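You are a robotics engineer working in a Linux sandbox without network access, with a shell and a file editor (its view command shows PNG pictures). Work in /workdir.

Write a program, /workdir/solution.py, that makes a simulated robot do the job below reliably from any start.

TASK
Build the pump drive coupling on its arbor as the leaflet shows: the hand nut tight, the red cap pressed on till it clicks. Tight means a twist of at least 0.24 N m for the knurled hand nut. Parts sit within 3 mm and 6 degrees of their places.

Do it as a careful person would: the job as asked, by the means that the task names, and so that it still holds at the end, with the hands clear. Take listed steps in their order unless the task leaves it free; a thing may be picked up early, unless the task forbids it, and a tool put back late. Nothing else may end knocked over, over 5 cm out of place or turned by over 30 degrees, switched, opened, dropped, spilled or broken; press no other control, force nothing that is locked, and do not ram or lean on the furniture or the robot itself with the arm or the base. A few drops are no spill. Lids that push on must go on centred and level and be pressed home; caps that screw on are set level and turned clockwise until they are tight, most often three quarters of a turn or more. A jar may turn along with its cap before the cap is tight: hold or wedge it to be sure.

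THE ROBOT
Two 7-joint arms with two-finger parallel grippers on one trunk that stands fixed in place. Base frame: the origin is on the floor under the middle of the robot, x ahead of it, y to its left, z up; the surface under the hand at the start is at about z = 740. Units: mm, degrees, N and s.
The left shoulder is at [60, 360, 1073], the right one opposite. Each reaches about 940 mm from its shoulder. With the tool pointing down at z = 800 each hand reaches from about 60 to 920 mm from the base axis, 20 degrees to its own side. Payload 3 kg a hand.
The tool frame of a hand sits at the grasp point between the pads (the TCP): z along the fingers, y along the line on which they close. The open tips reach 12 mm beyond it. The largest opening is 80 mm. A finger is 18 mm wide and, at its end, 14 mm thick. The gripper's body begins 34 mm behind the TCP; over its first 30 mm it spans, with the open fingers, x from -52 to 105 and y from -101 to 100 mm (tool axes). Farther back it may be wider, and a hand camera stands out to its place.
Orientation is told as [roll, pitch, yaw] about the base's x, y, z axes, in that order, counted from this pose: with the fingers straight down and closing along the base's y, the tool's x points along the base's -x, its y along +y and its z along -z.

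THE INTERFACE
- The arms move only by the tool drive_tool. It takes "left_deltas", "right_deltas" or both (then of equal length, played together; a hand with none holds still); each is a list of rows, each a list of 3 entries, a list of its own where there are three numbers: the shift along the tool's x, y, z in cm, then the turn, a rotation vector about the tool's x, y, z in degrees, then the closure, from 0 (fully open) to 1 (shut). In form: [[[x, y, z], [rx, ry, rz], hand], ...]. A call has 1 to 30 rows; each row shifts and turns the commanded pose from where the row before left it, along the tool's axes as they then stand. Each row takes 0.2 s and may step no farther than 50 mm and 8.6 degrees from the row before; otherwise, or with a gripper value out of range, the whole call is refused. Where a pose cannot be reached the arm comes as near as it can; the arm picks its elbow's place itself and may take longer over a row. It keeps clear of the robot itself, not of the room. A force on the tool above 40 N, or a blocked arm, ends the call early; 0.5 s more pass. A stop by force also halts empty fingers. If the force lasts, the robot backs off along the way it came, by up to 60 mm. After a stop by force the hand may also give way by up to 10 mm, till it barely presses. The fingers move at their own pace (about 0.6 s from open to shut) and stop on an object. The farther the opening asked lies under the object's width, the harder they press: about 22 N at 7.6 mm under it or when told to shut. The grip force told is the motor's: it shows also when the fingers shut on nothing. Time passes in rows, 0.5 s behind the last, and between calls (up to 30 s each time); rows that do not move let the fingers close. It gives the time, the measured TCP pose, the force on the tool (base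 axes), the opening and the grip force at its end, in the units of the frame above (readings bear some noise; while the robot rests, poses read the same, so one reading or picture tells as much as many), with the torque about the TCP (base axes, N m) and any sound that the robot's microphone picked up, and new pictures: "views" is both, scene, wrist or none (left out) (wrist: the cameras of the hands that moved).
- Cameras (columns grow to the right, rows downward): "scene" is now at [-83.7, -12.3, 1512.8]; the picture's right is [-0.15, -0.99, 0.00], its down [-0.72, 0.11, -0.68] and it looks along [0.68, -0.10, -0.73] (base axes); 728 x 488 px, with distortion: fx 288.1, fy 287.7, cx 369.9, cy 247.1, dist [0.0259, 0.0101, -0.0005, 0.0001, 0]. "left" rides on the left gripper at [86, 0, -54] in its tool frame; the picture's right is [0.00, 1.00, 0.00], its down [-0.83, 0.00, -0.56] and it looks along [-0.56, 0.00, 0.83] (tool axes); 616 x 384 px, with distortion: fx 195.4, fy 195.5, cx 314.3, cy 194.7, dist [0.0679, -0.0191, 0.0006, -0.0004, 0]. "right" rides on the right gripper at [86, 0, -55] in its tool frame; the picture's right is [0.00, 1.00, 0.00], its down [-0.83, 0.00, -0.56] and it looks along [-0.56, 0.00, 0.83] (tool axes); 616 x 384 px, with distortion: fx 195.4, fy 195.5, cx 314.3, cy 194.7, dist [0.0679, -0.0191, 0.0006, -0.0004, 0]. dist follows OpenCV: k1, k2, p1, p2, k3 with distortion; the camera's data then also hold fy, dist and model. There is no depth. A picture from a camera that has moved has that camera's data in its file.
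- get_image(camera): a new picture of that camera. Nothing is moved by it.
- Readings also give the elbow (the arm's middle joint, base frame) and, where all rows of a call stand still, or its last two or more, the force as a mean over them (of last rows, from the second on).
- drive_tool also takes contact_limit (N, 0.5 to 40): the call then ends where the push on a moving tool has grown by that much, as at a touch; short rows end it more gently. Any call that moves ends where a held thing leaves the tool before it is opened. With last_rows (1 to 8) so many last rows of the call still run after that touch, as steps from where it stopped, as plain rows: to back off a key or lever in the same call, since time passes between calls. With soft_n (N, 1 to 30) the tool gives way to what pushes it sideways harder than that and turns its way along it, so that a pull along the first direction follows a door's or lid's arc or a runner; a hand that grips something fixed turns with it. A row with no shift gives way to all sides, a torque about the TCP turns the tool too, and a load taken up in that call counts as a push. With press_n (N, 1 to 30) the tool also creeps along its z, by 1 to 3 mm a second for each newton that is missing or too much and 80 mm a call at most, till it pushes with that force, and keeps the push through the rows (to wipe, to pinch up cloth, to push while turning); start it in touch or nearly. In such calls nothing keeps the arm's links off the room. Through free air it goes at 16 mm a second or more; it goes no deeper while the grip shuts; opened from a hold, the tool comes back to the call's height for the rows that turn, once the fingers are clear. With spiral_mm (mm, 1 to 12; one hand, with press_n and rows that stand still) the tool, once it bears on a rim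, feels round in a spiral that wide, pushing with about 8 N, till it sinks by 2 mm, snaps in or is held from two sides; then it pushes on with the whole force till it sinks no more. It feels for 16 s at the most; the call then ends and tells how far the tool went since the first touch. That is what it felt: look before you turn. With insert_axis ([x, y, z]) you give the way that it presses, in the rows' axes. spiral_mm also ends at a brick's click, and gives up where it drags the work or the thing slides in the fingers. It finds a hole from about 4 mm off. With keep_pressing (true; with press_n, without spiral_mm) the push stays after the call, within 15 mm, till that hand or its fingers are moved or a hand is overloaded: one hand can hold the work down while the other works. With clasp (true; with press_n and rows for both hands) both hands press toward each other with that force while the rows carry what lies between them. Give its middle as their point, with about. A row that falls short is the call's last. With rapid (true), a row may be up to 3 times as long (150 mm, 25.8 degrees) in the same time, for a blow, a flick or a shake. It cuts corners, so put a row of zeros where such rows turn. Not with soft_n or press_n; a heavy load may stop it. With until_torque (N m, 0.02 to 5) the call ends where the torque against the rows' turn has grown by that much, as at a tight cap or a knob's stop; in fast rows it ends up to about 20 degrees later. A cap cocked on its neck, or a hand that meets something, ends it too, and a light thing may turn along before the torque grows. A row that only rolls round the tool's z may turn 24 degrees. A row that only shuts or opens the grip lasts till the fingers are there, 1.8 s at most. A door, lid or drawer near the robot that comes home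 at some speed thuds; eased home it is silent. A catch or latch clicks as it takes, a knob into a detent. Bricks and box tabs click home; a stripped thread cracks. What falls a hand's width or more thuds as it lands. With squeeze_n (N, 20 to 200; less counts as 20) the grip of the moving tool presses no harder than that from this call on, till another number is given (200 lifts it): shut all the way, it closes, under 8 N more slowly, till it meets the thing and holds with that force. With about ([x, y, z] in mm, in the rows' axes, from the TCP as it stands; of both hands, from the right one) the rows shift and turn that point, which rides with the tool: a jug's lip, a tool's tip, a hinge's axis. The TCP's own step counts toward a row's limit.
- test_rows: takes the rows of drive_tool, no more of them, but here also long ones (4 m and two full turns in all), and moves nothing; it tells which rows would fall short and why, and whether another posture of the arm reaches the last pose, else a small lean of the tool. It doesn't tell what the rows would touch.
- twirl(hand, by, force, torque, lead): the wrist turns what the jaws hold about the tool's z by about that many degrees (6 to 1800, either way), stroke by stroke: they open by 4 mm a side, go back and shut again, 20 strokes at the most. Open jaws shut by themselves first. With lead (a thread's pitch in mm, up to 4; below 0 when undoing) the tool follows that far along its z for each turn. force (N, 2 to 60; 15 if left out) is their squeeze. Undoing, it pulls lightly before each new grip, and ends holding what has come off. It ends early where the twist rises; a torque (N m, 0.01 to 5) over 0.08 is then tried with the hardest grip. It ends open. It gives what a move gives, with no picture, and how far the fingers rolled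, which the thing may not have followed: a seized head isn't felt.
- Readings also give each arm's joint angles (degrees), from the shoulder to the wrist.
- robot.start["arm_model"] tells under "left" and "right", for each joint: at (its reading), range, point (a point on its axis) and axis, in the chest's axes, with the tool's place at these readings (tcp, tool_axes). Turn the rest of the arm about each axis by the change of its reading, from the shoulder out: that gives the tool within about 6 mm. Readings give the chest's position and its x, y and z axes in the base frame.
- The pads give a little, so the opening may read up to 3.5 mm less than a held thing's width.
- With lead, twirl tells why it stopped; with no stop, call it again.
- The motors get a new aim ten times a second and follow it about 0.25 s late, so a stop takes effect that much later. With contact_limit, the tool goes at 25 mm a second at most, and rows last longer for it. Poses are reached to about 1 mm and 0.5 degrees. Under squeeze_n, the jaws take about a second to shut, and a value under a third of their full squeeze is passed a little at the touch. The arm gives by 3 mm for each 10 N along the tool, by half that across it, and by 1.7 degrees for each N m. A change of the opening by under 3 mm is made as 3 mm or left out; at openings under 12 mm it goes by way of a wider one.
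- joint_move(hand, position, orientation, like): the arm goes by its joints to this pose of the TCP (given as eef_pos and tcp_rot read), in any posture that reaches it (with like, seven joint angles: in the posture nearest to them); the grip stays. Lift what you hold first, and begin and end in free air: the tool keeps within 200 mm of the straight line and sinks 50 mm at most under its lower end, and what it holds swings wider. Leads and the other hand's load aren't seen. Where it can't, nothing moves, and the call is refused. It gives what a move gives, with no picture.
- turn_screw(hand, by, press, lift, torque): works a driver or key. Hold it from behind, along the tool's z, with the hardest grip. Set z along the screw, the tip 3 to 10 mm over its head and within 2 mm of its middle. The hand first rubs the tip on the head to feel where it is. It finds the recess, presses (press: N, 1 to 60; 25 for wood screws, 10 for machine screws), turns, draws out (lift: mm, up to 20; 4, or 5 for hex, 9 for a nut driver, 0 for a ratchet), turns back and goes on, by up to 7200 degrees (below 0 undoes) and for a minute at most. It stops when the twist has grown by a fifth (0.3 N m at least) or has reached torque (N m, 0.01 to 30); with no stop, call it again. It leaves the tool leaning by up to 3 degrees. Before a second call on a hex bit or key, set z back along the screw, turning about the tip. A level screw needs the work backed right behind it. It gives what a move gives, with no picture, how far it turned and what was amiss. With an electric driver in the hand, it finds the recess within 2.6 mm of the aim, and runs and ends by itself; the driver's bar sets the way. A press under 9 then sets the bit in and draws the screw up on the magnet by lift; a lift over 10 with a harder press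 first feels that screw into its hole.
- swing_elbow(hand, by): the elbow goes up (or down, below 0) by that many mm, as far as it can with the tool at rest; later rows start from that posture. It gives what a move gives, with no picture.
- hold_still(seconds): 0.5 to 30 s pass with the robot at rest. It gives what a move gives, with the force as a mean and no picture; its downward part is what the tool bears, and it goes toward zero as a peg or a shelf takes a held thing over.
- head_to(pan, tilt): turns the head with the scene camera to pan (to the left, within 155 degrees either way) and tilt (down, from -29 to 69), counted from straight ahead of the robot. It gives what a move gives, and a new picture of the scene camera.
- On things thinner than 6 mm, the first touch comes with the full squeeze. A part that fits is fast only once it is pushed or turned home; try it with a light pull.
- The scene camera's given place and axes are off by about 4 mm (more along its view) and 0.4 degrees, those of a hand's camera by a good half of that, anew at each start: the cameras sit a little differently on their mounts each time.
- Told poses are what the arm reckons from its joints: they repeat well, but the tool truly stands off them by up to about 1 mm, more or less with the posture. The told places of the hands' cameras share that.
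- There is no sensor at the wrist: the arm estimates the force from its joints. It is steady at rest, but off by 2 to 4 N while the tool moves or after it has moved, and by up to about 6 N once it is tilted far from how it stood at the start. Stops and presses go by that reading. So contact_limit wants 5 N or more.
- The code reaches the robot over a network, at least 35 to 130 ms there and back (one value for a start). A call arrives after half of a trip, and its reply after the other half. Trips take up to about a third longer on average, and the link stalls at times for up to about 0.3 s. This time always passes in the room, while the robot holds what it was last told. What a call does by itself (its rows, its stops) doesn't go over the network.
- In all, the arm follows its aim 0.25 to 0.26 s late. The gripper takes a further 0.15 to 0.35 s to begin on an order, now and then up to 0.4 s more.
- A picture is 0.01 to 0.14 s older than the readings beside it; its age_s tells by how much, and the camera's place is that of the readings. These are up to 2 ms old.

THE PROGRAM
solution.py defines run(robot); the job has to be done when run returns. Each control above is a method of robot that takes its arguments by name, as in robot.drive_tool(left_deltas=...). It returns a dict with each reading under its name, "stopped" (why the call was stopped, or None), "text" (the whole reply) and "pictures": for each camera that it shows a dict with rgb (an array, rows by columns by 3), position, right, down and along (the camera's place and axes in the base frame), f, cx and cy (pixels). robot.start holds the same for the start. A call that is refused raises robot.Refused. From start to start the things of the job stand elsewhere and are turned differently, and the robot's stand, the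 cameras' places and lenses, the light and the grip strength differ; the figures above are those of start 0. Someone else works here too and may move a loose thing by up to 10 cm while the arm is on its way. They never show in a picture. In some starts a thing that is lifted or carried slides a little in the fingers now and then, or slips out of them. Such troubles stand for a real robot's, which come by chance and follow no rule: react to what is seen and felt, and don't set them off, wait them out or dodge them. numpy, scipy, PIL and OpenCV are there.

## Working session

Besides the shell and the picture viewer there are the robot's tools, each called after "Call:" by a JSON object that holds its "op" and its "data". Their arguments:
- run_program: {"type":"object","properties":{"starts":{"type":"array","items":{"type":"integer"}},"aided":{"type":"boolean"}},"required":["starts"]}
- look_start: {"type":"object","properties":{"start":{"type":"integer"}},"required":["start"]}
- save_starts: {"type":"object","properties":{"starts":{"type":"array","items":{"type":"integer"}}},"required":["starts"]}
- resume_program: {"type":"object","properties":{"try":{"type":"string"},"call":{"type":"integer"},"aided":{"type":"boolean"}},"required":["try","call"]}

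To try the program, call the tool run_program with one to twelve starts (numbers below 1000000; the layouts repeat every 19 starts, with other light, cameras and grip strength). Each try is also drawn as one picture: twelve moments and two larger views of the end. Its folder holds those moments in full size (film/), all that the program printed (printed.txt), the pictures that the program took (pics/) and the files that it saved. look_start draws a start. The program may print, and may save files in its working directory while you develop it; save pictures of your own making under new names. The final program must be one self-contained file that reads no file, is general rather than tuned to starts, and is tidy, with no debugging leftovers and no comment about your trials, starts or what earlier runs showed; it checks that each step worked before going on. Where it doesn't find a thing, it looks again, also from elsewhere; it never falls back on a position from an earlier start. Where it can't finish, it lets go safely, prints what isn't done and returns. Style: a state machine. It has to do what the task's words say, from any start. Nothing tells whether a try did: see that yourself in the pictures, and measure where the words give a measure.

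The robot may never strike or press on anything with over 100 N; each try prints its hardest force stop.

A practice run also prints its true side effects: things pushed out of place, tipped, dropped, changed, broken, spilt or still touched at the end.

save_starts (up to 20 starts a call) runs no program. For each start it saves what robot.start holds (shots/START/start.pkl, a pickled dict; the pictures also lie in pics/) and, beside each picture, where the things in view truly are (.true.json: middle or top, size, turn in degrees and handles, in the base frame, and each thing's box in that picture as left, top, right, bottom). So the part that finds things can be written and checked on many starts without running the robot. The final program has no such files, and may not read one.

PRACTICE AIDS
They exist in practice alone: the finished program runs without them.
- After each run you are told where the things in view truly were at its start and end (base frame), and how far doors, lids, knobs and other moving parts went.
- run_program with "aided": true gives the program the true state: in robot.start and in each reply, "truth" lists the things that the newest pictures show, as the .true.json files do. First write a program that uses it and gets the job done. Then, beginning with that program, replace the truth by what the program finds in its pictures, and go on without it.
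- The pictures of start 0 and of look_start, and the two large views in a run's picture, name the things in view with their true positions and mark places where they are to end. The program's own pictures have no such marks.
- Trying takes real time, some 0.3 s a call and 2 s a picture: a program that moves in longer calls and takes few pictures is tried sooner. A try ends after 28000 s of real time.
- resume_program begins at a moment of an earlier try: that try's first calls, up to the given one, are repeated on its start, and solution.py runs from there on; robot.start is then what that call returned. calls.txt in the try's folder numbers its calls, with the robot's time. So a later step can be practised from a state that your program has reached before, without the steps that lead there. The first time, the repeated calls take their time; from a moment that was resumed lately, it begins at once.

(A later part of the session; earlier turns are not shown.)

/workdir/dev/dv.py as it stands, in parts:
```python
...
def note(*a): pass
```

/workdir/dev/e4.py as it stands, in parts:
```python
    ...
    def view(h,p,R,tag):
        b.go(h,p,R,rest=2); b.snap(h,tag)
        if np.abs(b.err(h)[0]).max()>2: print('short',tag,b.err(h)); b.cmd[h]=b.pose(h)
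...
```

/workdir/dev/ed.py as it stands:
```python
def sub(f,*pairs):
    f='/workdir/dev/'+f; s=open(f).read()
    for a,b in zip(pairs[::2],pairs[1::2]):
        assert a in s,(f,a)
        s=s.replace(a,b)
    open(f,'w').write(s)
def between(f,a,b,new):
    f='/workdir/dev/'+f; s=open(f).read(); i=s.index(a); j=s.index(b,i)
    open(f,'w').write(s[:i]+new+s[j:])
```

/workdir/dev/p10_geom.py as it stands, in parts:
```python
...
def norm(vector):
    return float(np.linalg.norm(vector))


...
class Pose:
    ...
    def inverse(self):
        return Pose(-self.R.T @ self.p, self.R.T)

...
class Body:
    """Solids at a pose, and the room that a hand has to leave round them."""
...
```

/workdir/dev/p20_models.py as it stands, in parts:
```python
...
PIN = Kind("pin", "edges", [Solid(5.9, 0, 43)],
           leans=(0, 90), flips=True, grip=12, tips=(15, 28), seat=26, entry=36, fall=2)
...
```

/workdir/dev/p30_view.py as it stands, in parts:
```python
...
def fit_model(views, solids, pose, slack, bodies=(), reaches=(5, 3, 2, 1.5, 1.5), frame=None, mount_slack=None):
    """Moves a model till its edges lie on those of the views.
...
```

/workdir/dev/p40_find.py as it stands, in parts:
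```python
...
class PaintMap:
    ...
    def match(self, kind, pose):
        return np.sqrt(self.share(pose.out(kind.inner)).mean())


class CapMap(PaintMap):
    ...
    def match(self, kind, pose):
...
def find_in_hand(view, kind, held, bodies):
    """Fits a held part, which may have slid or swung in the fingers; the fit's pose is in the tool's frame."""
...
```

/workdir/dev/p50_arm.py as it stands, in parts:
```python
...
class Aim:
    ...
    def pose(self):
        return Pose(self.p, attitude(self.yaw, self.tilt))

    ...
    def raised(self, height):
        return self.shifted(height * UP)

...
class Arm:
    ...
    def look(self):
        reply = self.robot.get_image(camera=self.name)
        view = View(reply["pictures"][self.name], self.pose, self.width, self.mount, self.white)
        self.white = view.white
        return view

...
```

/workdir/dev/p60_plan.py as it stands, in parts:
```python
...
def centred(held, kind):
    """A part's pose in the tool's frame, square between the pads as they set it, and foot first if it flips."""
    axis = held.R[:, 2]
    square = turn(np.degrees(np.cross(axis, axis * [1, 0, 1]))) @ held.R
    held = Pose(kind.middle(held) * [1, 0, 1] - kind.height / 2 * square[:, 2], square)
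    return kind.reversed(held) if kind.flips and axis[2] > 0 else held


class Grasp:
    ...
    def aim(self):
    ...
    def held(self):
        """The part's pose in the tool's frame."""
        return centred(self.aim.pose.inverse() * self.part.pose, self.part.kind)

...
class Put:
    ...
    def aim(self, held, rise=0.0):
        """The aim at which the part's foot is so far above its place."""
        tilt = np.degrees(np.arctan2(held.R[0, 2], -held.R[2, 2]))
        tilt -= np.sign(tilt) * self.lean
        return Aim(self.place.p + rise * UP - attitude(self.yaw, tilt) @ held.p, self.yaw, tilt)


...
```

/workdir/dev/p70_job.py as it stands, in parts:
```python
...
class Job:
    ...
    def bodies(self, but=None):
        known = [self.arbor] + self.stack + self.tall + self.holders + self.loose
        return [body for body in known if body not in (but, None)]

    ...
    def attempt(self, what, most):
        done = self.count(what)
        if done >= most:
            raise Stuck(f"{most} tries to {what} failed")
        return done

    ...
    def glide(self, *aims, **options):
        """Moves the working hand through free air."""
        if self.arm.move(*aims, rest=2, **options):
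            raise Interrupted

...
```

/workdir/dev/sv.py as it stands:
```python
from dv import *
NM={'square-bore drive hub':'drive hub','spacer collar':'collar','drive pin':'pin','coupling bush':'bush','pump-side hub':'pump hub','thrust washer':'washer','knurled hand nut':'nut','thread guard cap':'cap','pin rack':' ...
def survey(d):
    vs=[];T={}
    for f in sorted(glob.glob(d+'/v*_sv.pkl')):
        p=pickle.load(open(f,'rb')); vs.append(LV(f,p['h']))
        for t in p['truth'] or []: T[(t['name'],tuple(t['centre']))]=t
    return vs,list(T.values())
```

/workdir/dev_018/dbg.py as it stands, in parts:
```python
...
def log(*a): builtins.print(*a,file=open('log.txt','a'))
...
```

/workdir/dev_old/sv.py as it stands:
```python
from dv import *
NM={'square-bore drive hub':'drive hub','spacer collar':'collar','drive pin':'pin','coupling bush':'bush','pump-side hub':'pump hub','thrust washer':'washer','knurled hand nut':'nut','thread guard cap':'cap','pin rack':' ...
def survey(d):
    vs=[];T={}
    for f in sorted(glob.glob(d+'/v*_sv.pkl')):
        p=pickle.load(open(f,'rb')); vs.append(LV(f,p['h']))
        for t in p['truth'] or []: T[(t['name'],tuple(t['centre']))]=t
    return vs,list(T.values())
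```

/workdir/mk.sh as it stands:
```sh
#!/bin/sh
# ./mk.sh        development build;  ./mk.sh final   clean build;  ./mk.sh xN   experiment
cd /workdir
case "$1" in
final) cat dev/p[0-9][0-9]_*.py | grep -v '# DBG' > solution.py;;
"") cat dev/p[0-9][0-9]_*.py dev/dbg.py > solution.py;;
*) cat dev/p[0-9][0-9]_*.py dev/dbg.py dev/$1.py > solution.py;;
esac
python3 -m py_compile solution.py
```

```bash
cd /workdir; sed -n 1,340p dev/p70*.py
```

```text
# ---------------------------------------------------------------- the job

THREAD_PITCH = 1.75
NUT_HOME = 96.0
NUT_TWIST = 0.26
FIRM_SQUEEZE = 30.0
SURE = 0.6
LOOKOUTS = [(470, 330), (710, 330), (710, 90), (470, 90)]


class Stuck(Exception):
    """The job can't go on."""


class Interrupted(Exception):
    """A move through free air ended early."""


class Job:
    """A state machine: each state does one step, checks it and returns the next state."""

    def __init__(self, robot):
        self.robot = robot
        self.arms = [Arm(robot, "left"), Arm(robot, "right")]
        self.arbor, self.calibrated, self.firm, self.clicked = None, False, False, False
        self.tall, self.holders, self.loose, self.stack = [], [], [], []
        self.views, self.refuted, self.fruitless = [], [], []
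        self.fallen, self.unconfirmed = {}, []
        self.grasp = self.held = self.put = self.nut = None
        self.tries = collections.Counter()

    def run(self):
        state = self.find_arbor
        while state:
            note('STATE', state.__name__, self.kind and self.kind.name, self.arm.reply['time_s'])  # DBG
            try:
                state = state()
            except Interrupted:
                state = self.recover
            except (Stuck, self.robot.Refused) as reason:
                state = self.give_up(reason)

    # ---- what is known

    @property
    def kind(self):
        """The kind of part that comes next."""
        return ORDER[len(self.stack)] if len(self.stack) < len(ORDER) else None

    def bodies(self, but=None):
        known = [self.arbor] + self.stack + self.tall + self.holders + self.loose
        return [body for body in known if body not in (but, None)]

    def fitted(self, kind):
        return [thing for thing in self.stack if thing.kind is kind]

    def places(self):
        """The poses that the next part may have when it is home."""
        spots, yaw = [self.arbor.pose.p], self.arbor.pose.yaw
        if self.kind is PIN:
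            spots = [self.stack[0].pose.out([*hole, 0]) for hole in HOLES]
        elif self.kind is BUSH:
            spots = [pin.pose.p for pin in self.fitted(PIN)]
        elif self.kind is PUMP_HUB:
            yaw += np.mean([wrap(heading(bush.pose.p - spots[0]) - yaw - HOLE_ANGLES[0], 90)
                            for bush in self.fitted(BUSH)])
        return [upright(*spot[:2], self.arbor.pose.p[2] + self.kind.seat, yaw) for spot in spots
                if all(norm((spot - other.pose.p)[:2]) > 15 for other in self.fitted(self.kind))]

    def place(self):
        """The place that the present part is bound for."""
        return min(self.places(), key=lambda place: norm(place.p - self.put.place.p))

    def host(self):
        """The part that takes the present one, or None if the arbor does."""
        return min(self.fitted({PIN: DRIVE_HUB, BUSH: PIN}.get(self.kind)), default=None,
                   key=lambda thing: norm(thing.pose.p - self.put.place.p))

    def holding(self):
        return abs(self.arm.width - self.kind.grip + 1) < 4

    def rise(self):
        """How far the held part is above its place."""
        return (self.arm.pose * self.held).p[2] - self.put.place.p[2]

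    def count(self, what):
        """Counts a try at a step of the present part, and gives the number of those before it."""
        self.tries[what, len(self.stack)] += 1
        return self.tries[what, len(self.stack)] - 1

    def attempt(self, what, most):
        done = self.count(what)
        if done >= most:
            raise Stuck(f"{most} tries to {what} failed")
        return done

    def refutations(self, thing):
        """How often this thing was not there when the hand came for it."""
        return sum(other.kind is thing.kind and norm(other.centre - thing.centre) < 11 for other in self.refuted)

    def tried_in_vain(self, grasp):
        """Tells whether the hand has failed to get down to a grasp much like this one."""
        aim = grasp.aim
        return any(arm is grasp.arm and norm(other.p - aim.p) < 8 and abs(other.yaw - aim.yaw) < 12
                   and abs(other.tilt - aim.tilt) < 3 for arm, other in self.fruitless)

    def shift_arbor(self, pose):
        change = pose * self.arbor.pose.inverse()
        for thing in self.stack:
            thing.pose = change * thing.pose
        self.arbor.pose = self.arm.arbor = pose

    def register(self, view, part):
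        """Moves the arbor and all on it to where this view shows them."""
        start = upright(*self.arbor.pose.p[:2], BENCH, self.arbor.pose.yaw)
        fit = fit_model([view], ARBOR.solids, start, [3, 3, 0.5, 0, 0, 0.3], self.bodies(self.arbor) + [part],
                        (7, 5, 3, 2, 1.5, 1.5))
        note('  register', fit.pose.p - self.arbor.pose.p, fit.support, fit.count)  # DBG
        if fit.support > 0.45 and fit.count > 40:
            self.shift_arbor(fit.pose)

    # ---- moving about

    def way_to(self, arm, aim):
        """Aims from where the hand is, up, across and down to this aim; None if there is no way."""
        start, end = (point.at_height(max(point.p[2], TRAVEL)) for point in (arm.aim, aim))
        across = route(arm, start, end, self.tall)
        if across:
            way = [start] + across + [aim]
            if clearance(arm.elbow_path(way), self.tall, 2 * ELBOW_ROOM) > ELBOW_ROOM:
                return way
            note('  elbow refused', aim.p, aim.yaw, aim.tilt)  # DBG
        return None

    def can_go(self, arm, aim):
        self.use(arm)
        way = self.way_to(arm, aim)
        return bool(way) and arm.reaches(way)

    def glide(self, *aims, **options):
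        """Moves the working hand through free air."""
        if self.arm.move(*aims, rest=2, **options):
            raise Interrupted

    def go(self, aim):
        way = self.way_to(self.arm, aim)
        if not way:
            raise Interrupted
        self.glide(*way)

    def park(self):
        """Takes the working hand home; if the elbow is in the way, the arm is first set right in the open."""
        arm = self.arm
        if norm(arm.aim.p - arm.home.p) > 1:
            halts = [arm.home] if self.way_to(arm, arm.home) else [Aim([500, 100 * arm.side, 1100], 0), arm.home]
            for halt in halts:
                self.glide(*self.way_to(arm, halt) or [arm.aim.at_height(max(arm.aim.p[2], TRAVEL)), halt])
                arm.untwist()

    def use(self, arm):
        """Makes this the working arm, and takes the other one out of its way."""
        if arm is not self.arm:
            self.park()
            self.arm = arm
            if arm.arbor:
                self.shift_arbor(arm.arbor)

    def straighten(self):
        """Lets the working arm start afresh from home if its elbow has wandered far."""
        if abs(self.arm.joints[2]) > 40:
            self.park()

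    # ---- looking

    def look_round(self, round_number):
        """Pictures of the bench from both hands; each round takes them from other places."""
        shift, yaw = [(0, 0), (-45, 20), (-20, -20), (-70, 0)][round_number % 4]
        views = []
        self.straighten()
        for arm in sorted(self.arms, key=lambda arm: arm is not self.arm):
            self.use(arm)
            arm.closure = 0.0
            for x, y in LOOKOUTS[::(-1) ** round_number]:
                aim = Aim([x + shift, (y + shift / 2) * arm.side, 950], yaw * arm.side)
                if self.way_to(arm, aim):
                    self.go(aim)
                    views.append(arm.look())
        return views

    def look_about(self, spot):
        """Pictures of a spot from close by, from each side that the nearer hand can get to."""
        arm, views = self.arms[int(spot[1] < 0)], []
        self.use(arm)
        arm.closure = 0.0
        for yaw in arm.easy_yaw(spot) + np.array([-135, -45, 45, 135]):
            for back, height in itertools.product((50, 130, 210), (BENCH + 120, TRAVEL)):
                aim = Aim(spot - back * flat(yaw), yaw).at_height(height)
                if arm.strain(aim) < 8 and room_above(arm, aim, (80,), self.bodies()) > 10 and self.can_go(arm, aim):
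                    self.go(aim)
                    views.append(arm.look())
                    break
        return views

    def search(self, kind, views, area, fallen=False, propped=False):
        """The things of this kind that the views show in an area, the likeliest first."""
        rests = [turned(kind, range(0, 180, 10 if kind is PIN else 15) if lean == 90 or kind is RACK else [0], lean)
                 for lean in (kind.leans if fallen else [0])]
        if kind is WASHER:
            rests.append([kind.resting().raised(STAND.height)])
        bodies = self.bodies()
        spots = free_spots(area, 3 if kind.radius < 40 else 6, bodies, fallen)
        tries = 3 + ORDER[len(self.stack):].count(kind) + 2 * (kind is PIN)
        things = [Thing(kind, fit.pose, fit.support) for fit in find(views, kind, spots, rests, bodies, tries, propped)]
        for thing in things:
            thing.support *= 0.5 ** self.refutations(thing)
        return sorted(things, key=lambda thing: -thing.support)

    # ---- states: finding things

    def find_arbor(self):
        round_number = self.attempt("find the arbor and the leaflet", 3)
        self.arbor, self.tall = None, []
        for self.arm in self.arms:
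            self.glide(self.arm.aim.at_height(self.arm.home.p[2]), self.arm.home)
        self.views = self.look_round(round_number)
        fits = find(self.views, ARBOR, free_spots((400, 900, -400, 400), 6, []), [turned(ARBOR, range(-90, 90, 15))])
        if not fits:
            return self.find_arbor
        self.arbor = Thing(ARBOR, fits[0].pose, margin=1)
        x, y, _ = self.arbor.pose.p
        fits = find(self.views, LEAFLET, free_spots((x + 90, x + 330, y - 280, y + 280), 6, []),
                    [[upright(0, 0, 0, yaw) for yaw in range(-12, 13, 3)]], [self.arbor])
        if not fits:
            return self.find_arbor
        leaflet = Thing(LEAFLET, fits[0].pose, margin=8)
        self.tall = [leaflet] + find_walls(self.views, self.arbor.pose.p, [self.arbor, leaflet])
        return self.calibrate

    def calibrate(self):
        """Corrects each hand's camera by looking at the bare arbor from three sides."""
        self.attempt("calibrate the cameras", 3)
        for arm in sorted(self.arms, key=lambda arm: arm is not self.arm):
            self.use(arm)
            above, views = self.arbor.pose.p + (ARBOR_TIP + 38) * UP, []
            for yaw in (0, 90, 180):
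                (self.glide if views else self.go)(Aim(above, -arm.side * yaw))
                views.append(arm.look())
            fit = fit_model(views, ARBOR.solids, self.arbor.pose, [10, 10, 0.7, 0, 0, 3],
                            reaches=(9, 7, 5, 3, 2, 1.5, 1.5), mount_slack=[3, 3, 3, 0.3, 0.3, 0.3])
            note('  calib', fit.pose.p, fit.pose.yaw, fit.support, fit.mount)  # DBG
            if fit.support < 0.4:
                return self.calibrate
            arm.mount = fit.mount
            self.shift_arbor(fit.pose)
            for view in self.views:
                if view.white is arm.white:
                    view.correct(arm.mount)
            self.views += views[::2]
        self.tall[0].pose = fit_at_rest(self.views, LEAFLET, self.tall[0].pose, shift=10).pose
        self.calibrated = True
        return self.take_stock

    def survey(self):
        """Takes new pictures of the bench; from the second time on also round the arbor and where the part fell."""
        self.robot.seen = {}; self.robot.tag = 'sv'  # DBG
        round_number = self.attempt("find the part where a hand can take it", 8)
        self.views = self.look_round(1 + round_number)
        if round_number:
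            self.views += self.look_about(self.arbor.pose.p)
            if self.kind in self.fallen:
                self.views += self.look_about(self.fallen[self.kind])
        return self.take_stock

    def take_stock(self):
        """Finds the loose parts and their holders in the newest round of pictures."""
        stands = [holder for holder in self.holders if holder.kind is STAND]
        self.holders, self.loose = [], []
        x, y, _ = self.arbor.pose.p
        area = (x - 375, x + 390, y - 615, y + 560)
        wanted = collections.Counter(ORDER[len(self.stack):])

        def candidates(kind):
            found = [] if kind in self.fallen else self.search(kind, self.views, area)
            if sum(thing.support > 0.55 for thing in found) < wanted[kind]:
                found = self.search(kind, self.views, area, fallen=True)
            return found

        self.holders += self.search(RACK, self.views, area)[:1]
        for kind in (DRIVE_HUB, PUMP_HUB, BUSH, CAP):
            if wanted[kind]:
                self.loose += candidates(kind)[:wanted[kind]]
        brass = [candidates(kind) for kind in (COLLAR, NUT) if wanted[kind]]
        pairs = [pair for pair in itertools.product(*filter(None, brass))
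                 if len(pair) < 2 or norm(pair[0].centre - pair[1].centre) > NUT.radius]
        self.loose += max(pairs, key=lambda pair: sum(thing.support for thing in pair), default=[])
        for washer in candidates(WASHER)[:1] if wanted[WASHER] else []:
            self.loose.append(washer)
            if abs(washer.pose.p[2] - BENCH - STAND.height) < 2:
                stands = [Thing(STAND, fit_stand(self.views, washer), margin=0.5)]
        self.holders += stands
        if wanted[PIN]:
            self.loose += candidates(PIN)[:wanted[PIN]]
        dbg_stock(self); self.robot.tag = ''  # DBG
        return self.choose

    def study(self):
        """Looks from several sides at a part that lies or is in doubt."""
        part = self.grasp.part
        self.attempt("make the part out", 12)
        self.robot.tag = 'st'  # DBG
        views = self.look_about(part.centre)
        self.robot.tag = ''  # DBG
        part.studied = True
        if views:
            self.loose.remove(part)
            x, y, _ = part.centre
            found = self.search(part.kind, views, (x - 30, x + 30, y - 30, y + 30), fallen=True, propped=True)[:1]
            for thing in found: note('  study', thing.centre - part.centre, thing.lean, thing.pose.R[:, 2], thing.support, dbg_truth(self, thing.pose))  # DBG
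            if found and found[0].support > 0.45 * 0.5 ** self.refutations(found[0]):
                found[0].studied = True
                self.loose += found
            else:
                self.refuted.append(part)
        return self.choose

    # ---- states: taking a part

    def choose(self):
        """Picks the part to take next and the way to take it."""
        if self.kind is None:
            return self.finish
        parts = [part for part in self.loose if part.kind is self.kind]
        if not parts:
            return self.survey
        self.straighten()
        options = ranked_grasps(self.arms, parts, self.places(), self.bodies())
        for cost, self.grasp in itertools.islice((two for two in options if not self.tried_in_vain(two[1])), 60):
```

```bash
cd /workdir; sed -n 341,700p dev/p70*.py
```

```text
            part = self.grasp.part
            if not part.studied and (part.lean or part.support < SURE or self.kind in self.fallen and not part.kind.flips):
                return self.study
            if self.can_go(self.grasp.arm, self.grasp.aim):
                g = self.grasp; note('  grasp', g.arm.name, g.aim.p, g.aim.yaw, g.tilt, 'o', g.opening, 'tip', g.tip, g.along, g.aside, g.back, 'cost', cost, 'q3', g.arm.joints[2])  # DBG
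                return self.approach
        if self.tall[0].margin > 3:
            self.tall[0].margin = 3
            return self.choose
        return self.survey

    def approach(self):
        """Looks at the part and its neighbours from above, then at the part from close by."""
        grasp, part, arm = self.grasp, self.grasp.part, self.arm
        self.attempt("get at the part", 14)
        arm.closure = 0.0
        self.go(grasp.aim.at_height(TRAVEL))
        if not self.undisturbed(arm.look(), part) and self.count("look for what was moved") < 2:
            return self.survey
        if grasp.room(self.bodies(part)) <= 0:
            return self.choose
        arm.closure = 1 - grasp.opening / 80
        self.glide(grasp.aim.raised(35))
        fit = examine([arm.look()], part.kind, part.pose, self.bodies(part))
        note('  close', fit.pose.p - part.pose.p, fit.pose.yaw, fit.support, fit.count, dbg_truth(self, fit.pose))  # DBG
        if fit.support > 0.4:
            part.pose = fit.pose
        elif not (part.studied and self.refutations(part)):
            return self.miss
        return self.grip if grasp.room(self.bodies(part)) > -1 else self.choose

    def undisturbed(self, view, part):
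        """Tells whether the part and what stands round it are still there, and fits them anew."""
        for thing in self.loose + self.holders:
            if norm(thing.centre - part.centre) < 240:
                fit = examine([view], thing.kind, thing.pose, self.bodies(thing))
                note('   nb', thing.kind.name, fit.pose.p - thing.pose.p, round(fit.support, 2), fit.count)  # DBG
                if fit.count >= 12 and thing.support > 0.5 and fit.support < (0.15 if thing.kind is PIN else 0.35):
                    return False
                if fit.count >= 12 and fit.support > 0.7 and thing in self.loose and not thing.studied:
                    thing.pose = fit.pose
        return True

    def grip(self):
        grasp, part, arm = self.grasp, self.grasp.part, self.arm
        stopped = arm.move(grasp.aim.raised(25), grasp.aim, step=10, contact_limit=8)
        if norm(arm.pose.p - grasp.aim.p) > 3.5:
            note('  grip short', arm.pose.p - grasp.aim.p, arm.force, stopped)  # DBG
            self.fruitless.append((arm, grasp.aim))
            self.glide(arm.aim.at_height(TRAVEL))
            return self.miss if "force" in (stopped or "") else self.choose
        self.held = centred(arm.pose.inverse() * part.pose, part.kind)
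        arm.open_to(0)
        note('  width', arm.width, 'held', self.held.p)  # DBG
        if not self.holding():
            self.held = None
            arm.open_to(grasp.opening)
            return self.miss
        self.loose.remove(part)
        arm.move(arm.aim.raised(20), step=10, free=False)
        return self.stage if part.suspect else self.carry

    def miss(self):
        """The part wasn't as it seemed: the hand draws back to look again."""
        self.refuted.append(self.grasp.part)
        self.glide(self.arm.aim.at_height(TRAVEL))
        return self.survey

    def carry(self):
        """Brings the part over its place; where this hold doesn't allow that, it is set down to be taken anew."""
        if not self.holding():
            return self.lost
        options = ranked_puts(self.arm, self.kind, self.held, self.places(), self.bodies())
        for cost, self.put in itertools.islice(options, 25):
            if self.can_go(self.arm, self.put.aim(self.held, self.put.drop)):
                note('  put', self.put.yaw, self.put.aim(self.held).tilt, self.put.drop, 'cost', cost)  # DBG
                self.go(self.put.aim(self.held).at_height(TRAVEL))
                return self.align
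        return self.stage

    def stage(self):
        """Sets the part down, so that it can be looked at and taken anew."""
        if not self.holding():
            return self.lost
        self.attempt("get a hold that suits the place", 6)
        self.loose.append(self.set_down())
        return self.choose

    def set_down(self):
        """Lays the held part on a free spot of the bench, and gives it as it should lie there."""
        arm, kind, bodies = self.arm, self.kind, self.bodies()

        def options():
            for spot in grid(range(400, 600, 30), range(-240, 241, 30), BENCH):
                room = clearance(spot[None], bodies, 150) - kind.radius
                for yaw in arm.easy_yaw(spot) + 45 * arm.side + np.arange(-180, 181, 45):
                    put = bench_put(kind, self.held, self.grasp.part.lean, spot, yaw)
                    skew = abs(wrap(yaw - heading(spot - arm.shoulder), 180))
                    yield 20 * crowding(room / 5 - 3) + abs(spot[1]) / 40 + skew / 10 + arm.strain(put.aim(self.held)), put

        for _, put in itertools.islice(cheapest_first(options(), lambda put: crowding(
                put_room(arm, kind, self.held, put, bodies))), 25):
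            if self.can_go(arm, put.aim(self.held, put.drop)):
                self.go(put.aim(self.held, 30))
                low = put.aim(self.held, put.drop - 0.5)
                break
        else:
            low = arm.aim.at_height(BENCH + finger_depth(arm.aim.tilt))
        note('  set down', low.p, low.yaw, low.tilt)  # DBG
        arm.move(low, step=5, free=False, contact_limit=7)
        part = Thing(kind, arm.pose * self.held, support=0.5)
        self.fallen[kind] = part.centre
        self.let_go()
        return part

    def let_go(self):
        self.arm.open_to(self.kind.grip + 10, rest=1)
        self.held = None
        self.arm.move(self.arm.aim.raised(40), step=10, rest=2)

    def lost(self):
        self.held, self.fallen[self.kind] = None, self.arm.pose.p
        self.attempt("keep hold of the part", 6)
        self.glide(self.arm.aim.at_height(max(self.arm.aim.p[2], TRAVEL)))
        return self.survey

    def recover(self):
        """Goes on after a move that ended early."""
        if self.held and not self.holding():
            return self.lost
        self.attempt("get through without a touch", 4)
        if self.held:
            return self.carry
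        self.park()
        return self.screw if self.nut else self.survey if self.calibrated else self.find_arbor

    # ---- states: putting it on

    def align(self):
        """Holds the part just over its place and measures both in one picture."""
        arm, kind = self.arm, self.kind
        if self.attempt("set the part on its place", 15) % 4 == 3:
            return self.stage
        if arm.move(self.put.aim(self.held, min(kind.hover, self.rise() + 8)), step=10, rest=2, contact_limit=8):
            arm.move(arm.aim.raised(12), step=10, rest=2)
        if not self.holding():
            return self.lost
        self.robot.note = dict(kind=kind.name, held=(self.held.p, self.held.R), mount=arm.mount, white=arm.white, world=[(b.kind.name, b.pose.p, b.pose.R) for b in [self.arbor] + self.stack]); self.robot.tag = 'align'  # DBG
        view = arm.look()
        self.robot.note = dict(mount=arm.mount, white=arm.white); self.robot.tag = ''  # DBG
        self.register(view, Body(kind.solids, arm.pose * self.held))
        fit = find_in_hand(view, kind, self.held, self.bodies())
        note('  inhand', upright(0, 0, 0, arm.aim.yaw).into((arm.pose * fit.pose).p - (arm.pose * self.held).p), rotvec(fit.pose.R @ self.held.R.T)[1], fit.support, fit.count, dbg_truth(self, arm.pose * fit.pose))  # DBG
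        if fit.support > 0.4:
            self.held = fit.pose
        host = self.host()
        if host:
            others = self.bodies(host) + [Body(kind.solids, arm.pose * self.held)]
            fit = fit_model([view], host.kind.solids, host.pose, [0.7, 0.7, 0.2, 0, 0, 1], others, (3, 2, 1.5, 1.5))
            note('  host', fit.pose.p - host.pose.p, fit.pose.yaw - host.pose.yaw, fit.support, fit.count)  # DBG
            if fit.support > 0.4:
                host.pose = fit.pose
        self.put.place = self.place()
        if kind.period:
            self.put.yaw += wrap(self.put.place.yaw - (self.put.aim(self.held).pose * self.held).yaw, kind.period)
        if put_room(arm, kind, self.held, self.put, self.bodies()) < -2:
            return self.carry
        self.glide(self.put.aim(self.held, self.rise()), step=10)
        return self.insert

    def insert(self):
        """Lowers the part, and feels for the way where it meets something."""
        arm, put = self.arm, self.put
        arm.sounds, felt = "", []
        while self.rise() > put.drop + 2.5:
            before = self.rise()
            stopped = arm.move(arm.aim.raised((put.drop or -1.5) - before), step=2.5, free=False, contact_limit=7)
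            note('  down', round(self.rise(), 1), bool(stopped), arm.force, (arm.pose * self.held).p[:2] - put.place.p[:2])  # DBG
            if not self.holding():
                return self.lost
            if before - self.rise() < 1.5 and self.rise() > put.drop + 2.5:
                if felt and felt[-1] - self.rise() < 5:
                    return self.align
                felt.append(self.rise())
                arm.press(8, spiral_mm=3)
                note('  spiral', round(self.rise(), 1), arm.force, (arm.pose * self.held).p[:2] - put.place.p[:2])  # DBG
        return self.press_cap if self.kind is CAP else self.release

    def press_cap(self):
        for force in (10, 14):
            if "snap" not in self.arm.sounds:
                self.arm.press(force)
                note('  press', self.rise(), self.arm.sounds)  # DBG
        self.clicked = "snap" in self.arm.sounds
        return self.release

    def release(self):
        self.let_go()
        return self.inspect

    def seated(self, pose):
        """Fits the present part at this pose or above it, in one picture or, if need be, in more."""
        kind, best = self.kind, Fit(pose)
        slack = np.array([0.7, 0.7, 2, 0, 0, 2 * (kind.period > 0)])
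        for look in (lambda: [self.arm.look()], lambda: self.look_about(pose.p)):
            for view in look() if best.support < 0.45 else []:
                before = self.arbor.pose
                self.register(view, Body(kind.solids, pose))
                pose = self.arbor.pose * before.inverse() * pose
                for rise in range(0, int(kind.hover), 4):
                    fit = fit_model([view], kind.solids, pose.raised(rise), slack, self.bodies())
                    fit.support *= (1 if rise == 0 else 0.75) * min(1, fit.count / 12)
                    if fit.support > best.support:
                        best = fit
        note('  inspect', best.pose.p - pose.p, best.pose.yaw - pose.yaw, best.support, best.count, dbg_truth(self, best.pose))  # DBG
        return best

    def inspect(self):
        """Checks that the part sits where it belongs; one that sits too high is taken again."""
        kind, fit = self.kind, self.seated(self.place())
        if fit.support < 0.3:
            return self.lost
        too_high = fit.pose.p[2] - self.place().p[2]
        if kind is CAP and not self.clicked and too_high < 8:
            return self.push_cap
        if too_high > 3.5:
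            self.loose.append(Thing(kind, fit.pose, studied=True))
            return self.choose
        part = Thing(kind, fit.pose.raised(-too_high), margin=1)
        if kind is NUT:
            self.nut = part
            return self.screw
        self.stack.append(part)
        return self.choose

    def push_cap(self):
        """Presses the cap on with the tips of the shut fingers."""
        arm, top = self.arm, self.place().p + CAP.height * UP
        force = 20 + 7 * self.attempt("make the cap click", 2)
        arm.closure = 1.0
        self.go(Aim(top + 28 * UP, arm.easy_yaw(top)))
        arm.move(arm.aim.raised(-18), step=2.5, free=False, contact_limit=6)
        arm.press(force)
        self.clicked = "snap" in arm.sounds
        note('  push', arm.pose.p - top, arm.force, arm.sounds)  # DBG
        arm.move(arm.aim.raised(40), step=10)
        arm.open_to(40)
        return self.inspect

    # ---- states: the nut

    def nut_gap(self):
        return self.nut.pose.p[2] - self.arbor.pose.p[2] - NUT_HOME

    def stroke(self, angle, **options):
        """Grips the nut, turns it clockwise and lets go; gives the angle turned."""
        arm, nut = self.arm, self.nut
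        start = Aim(nut.pose.p + (NUT.tips[0] + finger_depth(0)) * UP, arm.easy_yaw(nut.pose.p) + angle / 2)
        arm.closure = 1 - (NUT.grip + 14) / 80
        if norm((arm.aim.p - start.p)[:2]) > 5 or abs(arm.aim.tilt) > 3:
            self.go(start.raised(40))
        arm.move(start.at_height(arm.aim.p[2]), start, rest=1)
        arm.open_to(0)
        self.firm = arm.squeeze > FIRM_SQUEEZE
        if not self.holding():
            arm.open_to(NUT.grip + 14)
            raise Stuck("the nut does not sit on its thread")
        room = max(0.0, self.nut_gap())
        arm.move(Aim(start.p - min(room, THREAD_PITCH * angle / 360) * UP, start.yaw - angle), free=False, **options)
        angle = start.yaw - arm.aim.yaw
        note('  stroke', angle, nut.pose.p[2] - BENCH, arm.width, arm.force, arm.torque)  # DBG
        pull = np.clip(0.06 * arm.force, -0.6, 0.6) * [1, 1, 0]
        nut.pose = nut.pose.shifted(pull - min(room, THREAD_PITCH * angle / 360) * UP)
        arm.open_to(NUT.grip + 14)
        return angle

    def screw(self):
        """Runs the nut down its thread."""
        while self.nut_gap() > 0.1:
            self.stroke(220)
        return self.tighten

    def tighten(self):
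        """Turns the nut till it stands against the asked twist, and sees that it is down. A weak grip takes more goes."""
        last = self.attempt("tighten the nut", 8) >= 5
        for _ in range(1 if self.firm else 4):
            self.stroke(150)
        tight = all(self.stroke(60, until_torque=NUT_TWIST) < 40 for _ in range(2))
        self.glide(self.arm.aim.raised(40), step=10)
        fit = self.seated(self.place().raised(NUT_HOME - NUT.seat))
        note('  nut', tight, fit.pose.p - self.arbor.pose.p, fit.support, dbg_truth(self, fit.pose))  # DBG
        if fit.pose.p[2] - self.arbor.pose.p[2] > NUT.seat - 2:
            self.nut = None
            self.loose.append(Thing(NUT, fit.pose, studied=True, suspect=True))
            return self.choose
        if fit.pose.p[2] - self.arbor.pose.p[2] > NUT_HOME + 2.5:
            self.nut.pose = fit.pose
            return self.screw
        if not tight and not last:
            return self.tighten
        if not tight:
            self.unconfirmed.append("the nut is down, but the fingers slip on it below the asked twist")
        self.stack.append(self.nut)
        self.nut = None
        return self.choose

    # ---- the end

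    def finish(self):
        self.park()
        print(f"Not done: {'; '.join(self.unconfirmed)}." if self.unconfirmed else "The coupling is built.")

    def give_up(self, reason):
        try:
            if self.held and self.holding():
                self.set_down()
            self.park()
        except (Interrupted, self.robot.Refused):
            print("The hand could not be taken clear.")
        if self.kind:
            print(f"Not done: {', '.join(kind.name for kind in ORDER[len(self.stack):])} ({reason}).")


def run(robot):
    robot = Spy(robot)  # DBG
    Job(robot).run()
```

```bash
cd /workdir; ./mk.sh; cat dev/t8.py; cat dev/i1.py; cat dev/al.py; cat dev/dv.py
```

```text
from sv import *
import time
LAY=pickle.load(open('layouts.pkl','rb'))
KS={k.name:k for k in ORDER}; KS.update(rack=RACK,stand=STAND)
class R: start=pickle.load(open(glob.glob('../shots/*/start.pkl')[0],'rb'))
arms=[Arm(R,'left'),Arm(R,'right')]
def world(n):
    T=LAY[n]; tr=lambda n:[t for t in T if NM.get(t['name'])==n]
    A=np.array(tr('rack')[0]['centre'])-[90,255,10]
    L=tr('leaflet')[0]; LP=upright(*L['centre'][:2],BENCH,L['yaw']+90)*Pose([-90.5,0,0])
    wall=lambda b,d: Body([Solid((500,2000),-100,1500,(500+d,0))],upright(*A[:2],BENCH,b),12)
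    tall=[Thing(LEAFLET,LP,margin=LM),wall(0,395),wall(-90,625)]
    things=[Thing(KS[k],upright(*t['centre'][:2],t['foot_top_z'][0],t['yaw']+90)) for t in T for k in [NM.get(t['name'])] if k in KS]
    return A,tall,things
LM=8
def places_for(kind,A,stack):
    if kind in (PIN,BUSH): return [p for p in [Pose(A+[*h,kind.seat]) for h in HOLES] if all(norm(p.p-u.pose.p)>5 for u in stack)]
    return [Pose(A+kind.seat*UP)]
if __name__=='__main__':
  for n in range(int(sys.argv[1]),int(sys.argv[2])):
    A,tall,things=world(n); t0=time.time()
    stack=[Thing(ARBOR,Pose(A),margin=1)]; out=[]
    for kind in ORDER:
        places=places_for(kind,A,stack)
        best=next(ranked_grasps(arms,[t for t in things if t.kind is kind],places,tall+stack+things),(np.inf,None))
        pl=places[0]
        if best[1] is None:
            out.append(f'{kind.name} NONE'); part=[t for t in things if t.kind is kind][0]; things.remove(part)
        else:
            g=best[1]; things.remove(g.part); B=tall+stack+things
            c,p=next(ranked_puts(g.arm,kind,g.held,places,B),(99,None)); r=[0]
            if p: pl=p.place; r=route(g.arm,g.aim.at_height(TRAVEL),p.aim(g.held).at_height(TRAVEL),tall)
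            if best[0]>24 or not r or len(r)>1: out.append(f"{kind.name[:4]} {g.arm.name[0]}{g.tilt} y{g.yaw} t{g.tip} o{g.opening} a{g.aside} b{g.back} c{best[0]:.0f}/{c:.0f} r{g.room(B):.1f}"+('' if r and len(r)==1 else f' ROUTE{r and len(r)}'))
        stack.append(Thing(kind,pl if kind is not NUT else pl.raised(-10.5),margin=1))
    print(n,' | '.join(out),round(time.time()-t0),flush=True)
from al import *
import re
rows=[];ims=[]
for pat in sys.argv[1:]:
  for f,st,v,kind,world,held,t,off in cases(pat):
    if kind is not PIN: continue
    fit=find_in_hand(v,kind,held,world); c=kind.middle(v.hand*fit.pose)-off*[1,1,0]; n=kind.middle(v.hand*held)-off*[1,1,0]
    e=c-t['centre']; e0=n-t['centre']
    rows.append([*e,*e0,fit.support,fit.count])
    if abs(e[2])>4 or abs(e0[2])>4:
        print(f[8:],e,e0,round(fit.support,2),fit.count,t['tilt'])
        ims.append(over(v,[(kind.solids,v.hand*fit.pose)],240,v.project(np.array(t['centre'])-5*UP),60,world))
print(len(rows),np.percentile(np.abs(rows),[50,90],axis=0))
ims=ims[:15]; ims+=[ims[0]*0]*(-len(ims)%5)
cv2.imwrite('/tmp/a.png',np.vstack([np.hstack(ims[k:k+5]) for k in range(0,len(ims),5)])[...,::-1])
from sv import *
LAY=pickle.load(open('layouts.pkl','rb'))
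KS={k.name:k for k in ORDER+[ARBOR]}
def cases(pat):
    for f in sorted(glob.glob('../runs/'+pat+'/v*_align.pkl')):
        d=pickle.load(open(f,'rb')); L=d['last']; h=d['h']; st=int(f.split('start')[1].split('/')[0])
        v=View(d['pic'],rd(L,h),L[h+'_width'],d['mount'],d['white']); kind=KS[d['kind']]
        world=[Thing(KS[n],Pose(p,R)) for n,p,R in d['world']]; held=Pose(*d['held'])
        A=np.array([t for t in LAY[st%19] if t['name']=='pin rack'][0]['centre'])-[90,255,10]
        T=[t for t in d['truth'] or [] if NM.get(t['name'])==kind.name]
        if not T: continue
        c=(v.hand*held).out(kind.height/2*UP); t=min(T,key=lambda t:norm(t['centre']-c))
        fit=fit_model([v],ARBOR.solids,upright(*world[0].pose.p[:2],BENCH,world[0].pose.yaw),[3,3,.5,0,0,.3],world[1:]+[Body(kind.solids,v.hand*held)],(7,5,3,2,1.5,1.5))
        yield f,st,v,kind,world,held,t,fit.pose.p-A if fit.count>40 else world[0].pose.p-A
import glob,pickle,sys,os,json
sys.path.insert(0,'/workdir/dev')
from mont import mont
for f in sorted(glob.glob('/workdir/dev/p[0-9][0-9]_*.py')): exec(compile(open(f).read(),f,'exec'))
def rd(L,h): return Pose(L[h+'_eef_pos'],Rotation.from_euler('xyz',L[h+'_tcp_rot'],degrees=True).as_matrix()@FINGERS_DOWN)
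def LV(f,h,mount=None):
    d=pickle.load(open(f,'rb')); L=d['last']
    return View(d['pic'],rd(L,h),L[h+'_width'],np.zeros(6) if mount is None else mount)
def over(v,items,size=400,centre=None,half=None,bodies=()):
    px=[v.edge_points(s,p,bodies)[1] for s,p in items]; px=np.vstack(px) if px else np.zeros((0,2))
    if centre is None: 
        centre=(px.max(0)+px.min(0))/2 if len(px) else v.size/2
    if half is None: half=np.ptp(px,axis=0).max()/2+10 if len(px) else 190
    k=size/2/half; M=np.array([[-k,0,size/2+k*centre[0]],[0,-k,size/2+k*centre[1]]])
    im=cv2.warpAffine(v.rgb.astype(np.uint8),M,(size,size),flags=cv2.INTER_CUBIC)
    for q in px@M[:,:2].T+M[:,2]: cv2.circle(im,(int(q[0]*8),int(q[1]*8)),8,(0,255,0),-1,cv2.LINE_AA,3)
    return im
np.set_printoptions(precision=2,suppress=True,linewidth=200)
def note(*a): pass
```

```bash
cd /workdir/dev; export OMP_NUM_THREADS=1; (timeout 560 python3 t8.py 0 10 > /tmp/t8a.txt 2>&1 &) ; timeout 560 python3 t8.py 10 19 > /tmp/t8b.txt 2>&1; sleep 15; cat /tmp/t8a.txt /tmp/t8b.txt
```

```text
0  23
1  23
2 driv l45 y90 t14 o62 a0 b0 c26/9 r20.0 ROUTE3 | pin l30 y-150 t15 o34 a0 b0 c18/12 r13.5 ROUTE2 20
3  22
4  20
5  19
6 driv l45 y40 t14 o62 a0 b0 c15/6 r17.4 ROUTE2 23
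7 pin l0 y-40 t28 o34 a0 b0 c25/13 r8.4 | bush l30 y-150 t9 o45 a0 b0 c14/5 r17.1 ROUTE2 23
8 pin l15 y-180 t28 o34 a0 b0 c29/8 r5.6 22
10  22
11  24
12 bush r45 y-110 t9 o45 a0 b0 c25/2 r6.4 ROUTE3 21
13 pin l15 y-110 t15 o34 a0 b0 c17/14 r20.0 ROUTE2 | pin l45 y-210 t28 o34 a0 b0 c48/20 r20.0 ROUTE2 20
14 driv l45 y110 t14 o62 a0 b0 c25/10 r14.6 19
15 bush r45 y205 t9 o80 a24 b4 c116/15 r0.2 ROUTE2 21
16  21
17 bush l30 y-190 t9 o45 a0 b0 c17/5 r20.0 ROUTE2 22
18  21
```

```bash
cd /workdir; cat /tmp/t8a.txt | tail -2; grep -h "grasp" runs/027*start15/log.txt; echo; grep -h -A0 "  grasp\|  put" runs/031*start47/log.txt; ls runs | tail -30
```

```text
8 pin l15 y-180 t28 o34 a0 b0 c29/8 r5.6 22
9 bush l30 y-170 t9 o45 a0 b0 c15/5 r20.0 ROUTE2 18
  grasp right [429.53  46.88 768.61] 100.0 45 o 62 tip 14 0 0 0 cost 13.31 q3 31.6
  grasp right [350.54  35.61 768.64] 100.0 45 o 62 tip 14 0 0 0 cost 13.23 q3 -3.0
  grasp right [426.81 155.64 753.99] 100.0 0 o 57 tip 2 0 0 0 cost 14.96 q3 10.0
  grasp right [423.19 154.04 754.  ] 100.0 0 o 57 tip 2 0 0 0 cost 14.95 q3 -1.3
  grasp right [598.8   58.91 768.92] 110.0 15 o 34 tip 15 0 0 0 cost 8.73 q3 19.5
  grasp right [658.62  37.47 768.91] 150.0 15 o 34 tip 15 0 0 0 cost 11.25 q3 5.2
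  grasp left [620.11 211.4  768.91] -60.0 15 o 34 tip 15 0 0 0 cost 11.71 q3 9.2
  grasp left [792.51 210.81 768.89] -170.0 15 o 34 tip 15 0 0 0 cost 13.53 q3 25.7
  grasp right [ 632.48 -303.77  762.91] 50.0 15 o 45 tip 9 0 0 0 cost 8.75 q3 -10.0
  grasp right [ 779.72 -397.84  763.84] 140.0 30 o 45 tip 9 0 0 0 cost 10.66 q3 0.0
  grasp right [771.22 -87.97 763.89] 180.0 30 o 45 tip 9 0 0 0 cost 13.94 q3 -7.0
  grasp right [ 950.06 -397.44  772.67] 200.0 49 o 80 tip 18 0 24 0 cost 93.11 q3 0.6
  grasp right [ 947.57 -398.55  772.78] 200.0 45 o 80 tip 18 0 24 4 cost 104.16 q3 6.4
  grasp right [ 487.51 -280.02  768.73] 30.0 45 o 62 tip 14 0 0 0 cost 10.31 q3 2.9
  grasp right [ 576.46 -457.77  761.99] 10.0 0 o 53 tip -2 0 0 0 cost 8.86 q3 12.9
  grasp right [ 538.76 -412.66  753.19] 110.0 0 o 53 tip 1.2 0 0 0 cost 12.35 q3 9.6
  grasp right [ 758.82 -159.47  755.99] 20.0 0 o 57 tip 4 0 0 0 cost 2.38 q3 17.7
  grasp left [782.72 139.8  755.91] -170.0 15 o 38 tip 2 0 0 0 cost 9.74 q3 12.2

  grasp left [550.05 429.01 768.78] -30.0 45 o 62 tip 14 0 0 0 cost 12.45 q3 20.2
--
  put -98.49 45.1 0.0 cost 5.57
--
  grasp left [488.68 124.9  753.99] -60.0 0 o 57 tip 2 0 0 0 cost 13.14 q3 28.7
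--
  put -120 0.0 34.0 cost 12.73
--
  grasp left [645.27 210.96 768.91] -60.0 15 o 34 tip 15 0 0 0 cost 7.75 q3 11.9
--
  put -60 15.0 0.0 cost 5.59
--
  grasp left [634.64 257.58 768.91] -60.0 15 o 34 tip 15 0 0 0 cost 8.36 q3 18.5
--
  put 30 15.2 0.0 cost 5.92
--
  grasp left [730.28 118.93 768.91] -140.0 15 o 34 tip 15 0 0 0 cost 10.01 q3 10.6
--
  put -120 15.2 1.0 cost 4.38
--
  grasp left [774.42 109.65 769.89] -140.0 30 o 34 tip 15 0 0 0 cost 19.36 q3 25.1
--
  put -210 30.0 2.0 cost 10.72
--
  grasp right [ 576.07 -291.66  762.91] 50.0 15 o 45 tip 9 0 0 0 cost 13.79 q3 11.8
--
  put -60 14.9 0.0 cost 11.57
--
  grasp left [769.71 -57.88 763.88] -170.0 30 o 45 tip 9 0 0 0 cost 15.48 q3 1.1
--
  put 30 30.0 0.0 cost 4.64
--
  grasp right [ 649.1  -369.29  763.87] 40.0 30 o 45 tip 9 0 0 0 cost 9.91 q3 0.2
--
  put 135 30.1 4.0 cost 4.92
--
  grasp right [ 858.89 -341.26  763.89] 150.0 30 o 45 tip 9 0 0 0 cost 14.98 q3 17.0
--
  put 210 29.9 0.0 cost 8.02
--
  grasp right [624.7  -62.24 756.34] -89.1 45 o 45 tip 1.5 -6.6 0 0 cost 22.84 q3 16.7
--
  put 60 -44.8 0.0 cost 4.76
027_start11
027_start13
027_start14
027_start15
027_start17
027_start18
027_start5
027_start7
027_start8
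027_start9
028_start18
029_start10
029_start12
029_start16
029_start17
029_start3
029_start8
030_start17
031_start38
031_start39
031_start40
031_start41
031_start42
031_start43
031_start44
031_start45
031_start46
031_start47
031_start48
031_start49
```

```bash
cd /workdir; cat > dev/g1.py <<'E'
import glob,re,sys,collections,numpy as np
S=collections.defaultdict(list)
for pat in sys.argv[1:]:
  for f in sorted(glob.glob('runs/'+pat+'/log.txt')):
    kind=None;pics=0
    for l in open(f):
        if l.startswith('STATE'):
            w=l.split(); state=w[1]; kind=' '.join(w[2:-1]); pics=0
        if l.startswith('   pic'): pics+=1
        if l.startswith('  inspect'):
            m=re.match(r'  inspect \[(.*?)\] (\S+) (\S+) (\S+)(.*)',l)
            S[kind].append((float(m[3]),int(m[4]),pics,f[5:16],m[1],m[5]))
for k,v in S.items():
    v.sort(); print(k,len(v),np.percentile([x[0] for x in v],[5,25,50]))
    for x in v[:7]:
        if x[0]<0.62: print('    ',x)
E
python3 dev/g1.py '027*' '028*' '029*' '030*' '031*'
```

```text
drive hub 28 [0.7835 0.8375 0.87  ]
collar 28 [0.6945 0.7875 0.85  ]
pin 112 [0.5455 0.68   0.77  ]
     (0.34, 19, 5, '031_start40', ' 0.09  0.04 -0.99', ' err [-52.8   1.2  -1.8] tilt 0')
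     (0.35, 24, 5, '031_start41', ' 0.68 -0.02  1.38', ' err [-51.5   0.8   0.7] tilt 0')
     (0.49, 23, 1, '029_start8/', ' 0.91 -0.47 -0.84', ' err [ 1.9 -1.2 -2.1] tilt 0')
     (0.52, 40, 1, '027_start14', ' 0.21  0.04 -0.66', ' err [-0.8  0.2 -1.7] tilt 0')
     (0.53, 40, 1, '031_start41', '-0.16 -0.08 -0.5 ', ' err [-0.1  1.7 -1.1] tilt 0')
     (0.54, 40, 1, '027_start14', '-0.09  0.07 -0.49', ' err [ 0.3  0.  -1.3] tilt 0')
     (0.55, 25, 1, '027_start8/', ' 0.77 -0.69  0.64', ' err [ 1.8 -2.7 -0.5] tilt 0')
bush 112 [0.7665 0.89   0.94  ]
pump hub 27 [0.666 0.715 0.75 ]
     (0.6, 266, 1, '029_start16', '0.35 0.06 0.43', ' err [-0.8 -0.5  0.1] tilt 0 yaw -0.4')
washer 27 [0.749 0.835 0.87 ]
nut 50 [0.579  0.6325 0.685 ]
     (0.47, 76, 1, '027_start14', '-0.19  0.3   0.22', ' err [-0.5  0.9  0. ] tilt 0')
     (0.55, 76, 1, '031_start48', '-0.15 -0.33  0.54', ' err [-1.8  1.   0.6] tilt 0')
     (0.57, 76, 1, '029_start12', ' 0.09 -0.39  0.32', ' err [-1.3 -0.   0.2] tilt 0')
     (0.59, 85, 1, '027_start14', '0.13 0.29 0.05', ' err [0.1 0.8 0.4] tilt 0')
     (0.59, 86, 1, '031_start44', ' 0.03 -0.27  0.58', ' err [-3.4  0.2  1.1] tilt 0')
     (0.6, 85, 1, '027_start18', '-0.22 -0.34  0.29', ' err [-2.4 -1.5  0.6] tilt 0')
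     (0.61, 85, 1, '027_start9/', '-0.38 -0.18  0.3 ', ' err [-1.5 -1.5  0.5] tilt 0')
cap 23 [0.745 0.865 0.9  ]
     (0.61, 61, 1, '029_start12', ' 0.06 -0.15 -0.09', ' err [ 0.7  0.2 -0.6] tilt 0')
```

```bash
cd /workdir/dev; OMP_NUM_THREADS=1 timeout 500 python3 i1.py '027*' '031*'
```

```text
027_start13/v140_l_align.pkl [-0.32  0.06 -5.64] [-4.2   3.09 -0.78] 0.78 43 1
027_start15/v170_l_align.pkl [  1.07  -1.56 -12.6 ] [-0.96 -0.11 -0.02] 0.73 29 0
031_start39/v101_l_align.pkl [ 1.25  0.11 -1.25] [ 0.83  0.83 19.09] 0.64 21 1
031_start40/v181_l_align.pkl [ -0.09  -3.98 -16.61] [-1.19 -2.63 -2.  ] 0.71 31 0
031_start40/v214_l_align.pkl [ -2.12   0.09 -14.49] [-2.46  0.54 -0.4 ] 0.71 11 0
031_start41/v143_l_align.pkl [  0.36  -1.37 -10.08] [-1.38  0.   -0.89] 0.74 36 0
031_start46/v086_r_align.pkl [  1.36   0.94 -23.11] [ 3.22  0.27 -0.4 ] 0.73 23 0
90 [[ 0.57  0.47  1.25  0.78  0.58  0.59  0.81 27.  ]
 [ 1.37  1.38  3.25  2.5   2.33  1.08  0.95 44.2 ]]
```

```bash
cd /workdir/dev; cat > /tmp/e.py <<'E'
from ed import *
f='p70_job.py'
sub(f,'''        if self.attempt("set the part on its place", 15) % 4 == 3:
            return self.stage
''','''        again = self.attempt("set the part on its place", 15) % 4
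        if again == 3:
            return self.stage
''',
'''        fit = find_in_hand(view, kind, self.held, self.bodies())
        note(''','''        fit = find_in_hand(view, kind, self.held, self.bodies())
        if kind is PIN and (again or norm(fit.pose.p - self.held.p) > 4):
            note('  doubt', fit.pose.p - self.held.p, fit.support)  # DBG
            self.glide(arm.aim.raised(70), step=20)
            self.robot.note = dict(kind=kind.name, held=(self.held.p, self.held.R), mount=arm.mount, white=arm.white, world=[(b.kind.name, b.pose.p, b.pose.R) for b in [self.arbor] + self.stack]); self.robot.tag = 'clear'  # DBG
            fit = find_in_hand(arm.look(), kind, self.held, self.bodies())
            self.robot.note = dict(mount=arm.mount, white=arm.white); self.robot.tag = ''  # DBG
        note(''',
'''        """Holds the part just over its place and measures both in one picture."""''',
'''        """Holds the part just over its place and measures both; a pin in doubt also higher up, clear of the arbor."""''',
'''[Body(kind.solids, arm.pose * self.held)]
            fit = fit_model([view], host''','''[Body(kind.solids, view.hand * self.held)]
            fit = fit_model([view], host''',
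'''        arm.sounds, felt = "", []
''','''        arm.sounds, felt = "", []
        slid = max(0.0, (arm.pose * self.gripped).p[2] - (arm.pose * self.held).p[2] - 2)
''',
'''arm.aim.raised((put.drop or -1.5) - before)''','''arm.aim.raised((put.drop or -1.5) - slid - before)''',
'''        self.held = centred(arm.pose.inverse() * part.pose, part.kind)
''','''        self.held = self.gripped = centred(arm.pose.inverse() * part.pose, part.kind)
''',
'''self.grasp = self.held = self.put = self.nut = None''','''self.grasp = self.gripped = self.held = self.put = self.nut = None''',
'''if best.support < 0.45 else []''','''if best.support < 0.55 else []''',
'''        if fit.support < 0.3:
            return self.lost''','''        if fit.support < 0.42:
            return self.lost''')
E
python3 /tmp/e.py 2>&1 || PYTHONPATH=. python3 /tmp/e.py; cd ..; ./mk.sh; grep -n "doubt\|slid" dev/p70_job.py | head
```

```text
Traceback (most recent call last):
  File "/tmp/e.py", line 1, in <module>
    from ed import *
ModuleNotFoundError: No module named 'ed'
310:        """Looks from several sides at a part that lies or is in doubt."""
480:        """Holds the part just over its place and measures both; a pin in doubt also higher up, clear of the arbor."""
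495:            note('  doubt', fit.pose.p - self.held.p, fit.support)  # DBG
522:        slid = max(0.0, (arm.pose * self.gripped).p[2] - (arm.pose * self.held).p[2] - 2)
525:            stopped = arm.move(arm.aim.raised((put.drop or -1.5) - slid - before), step=2.5, free=False, contact_limit=7)
```

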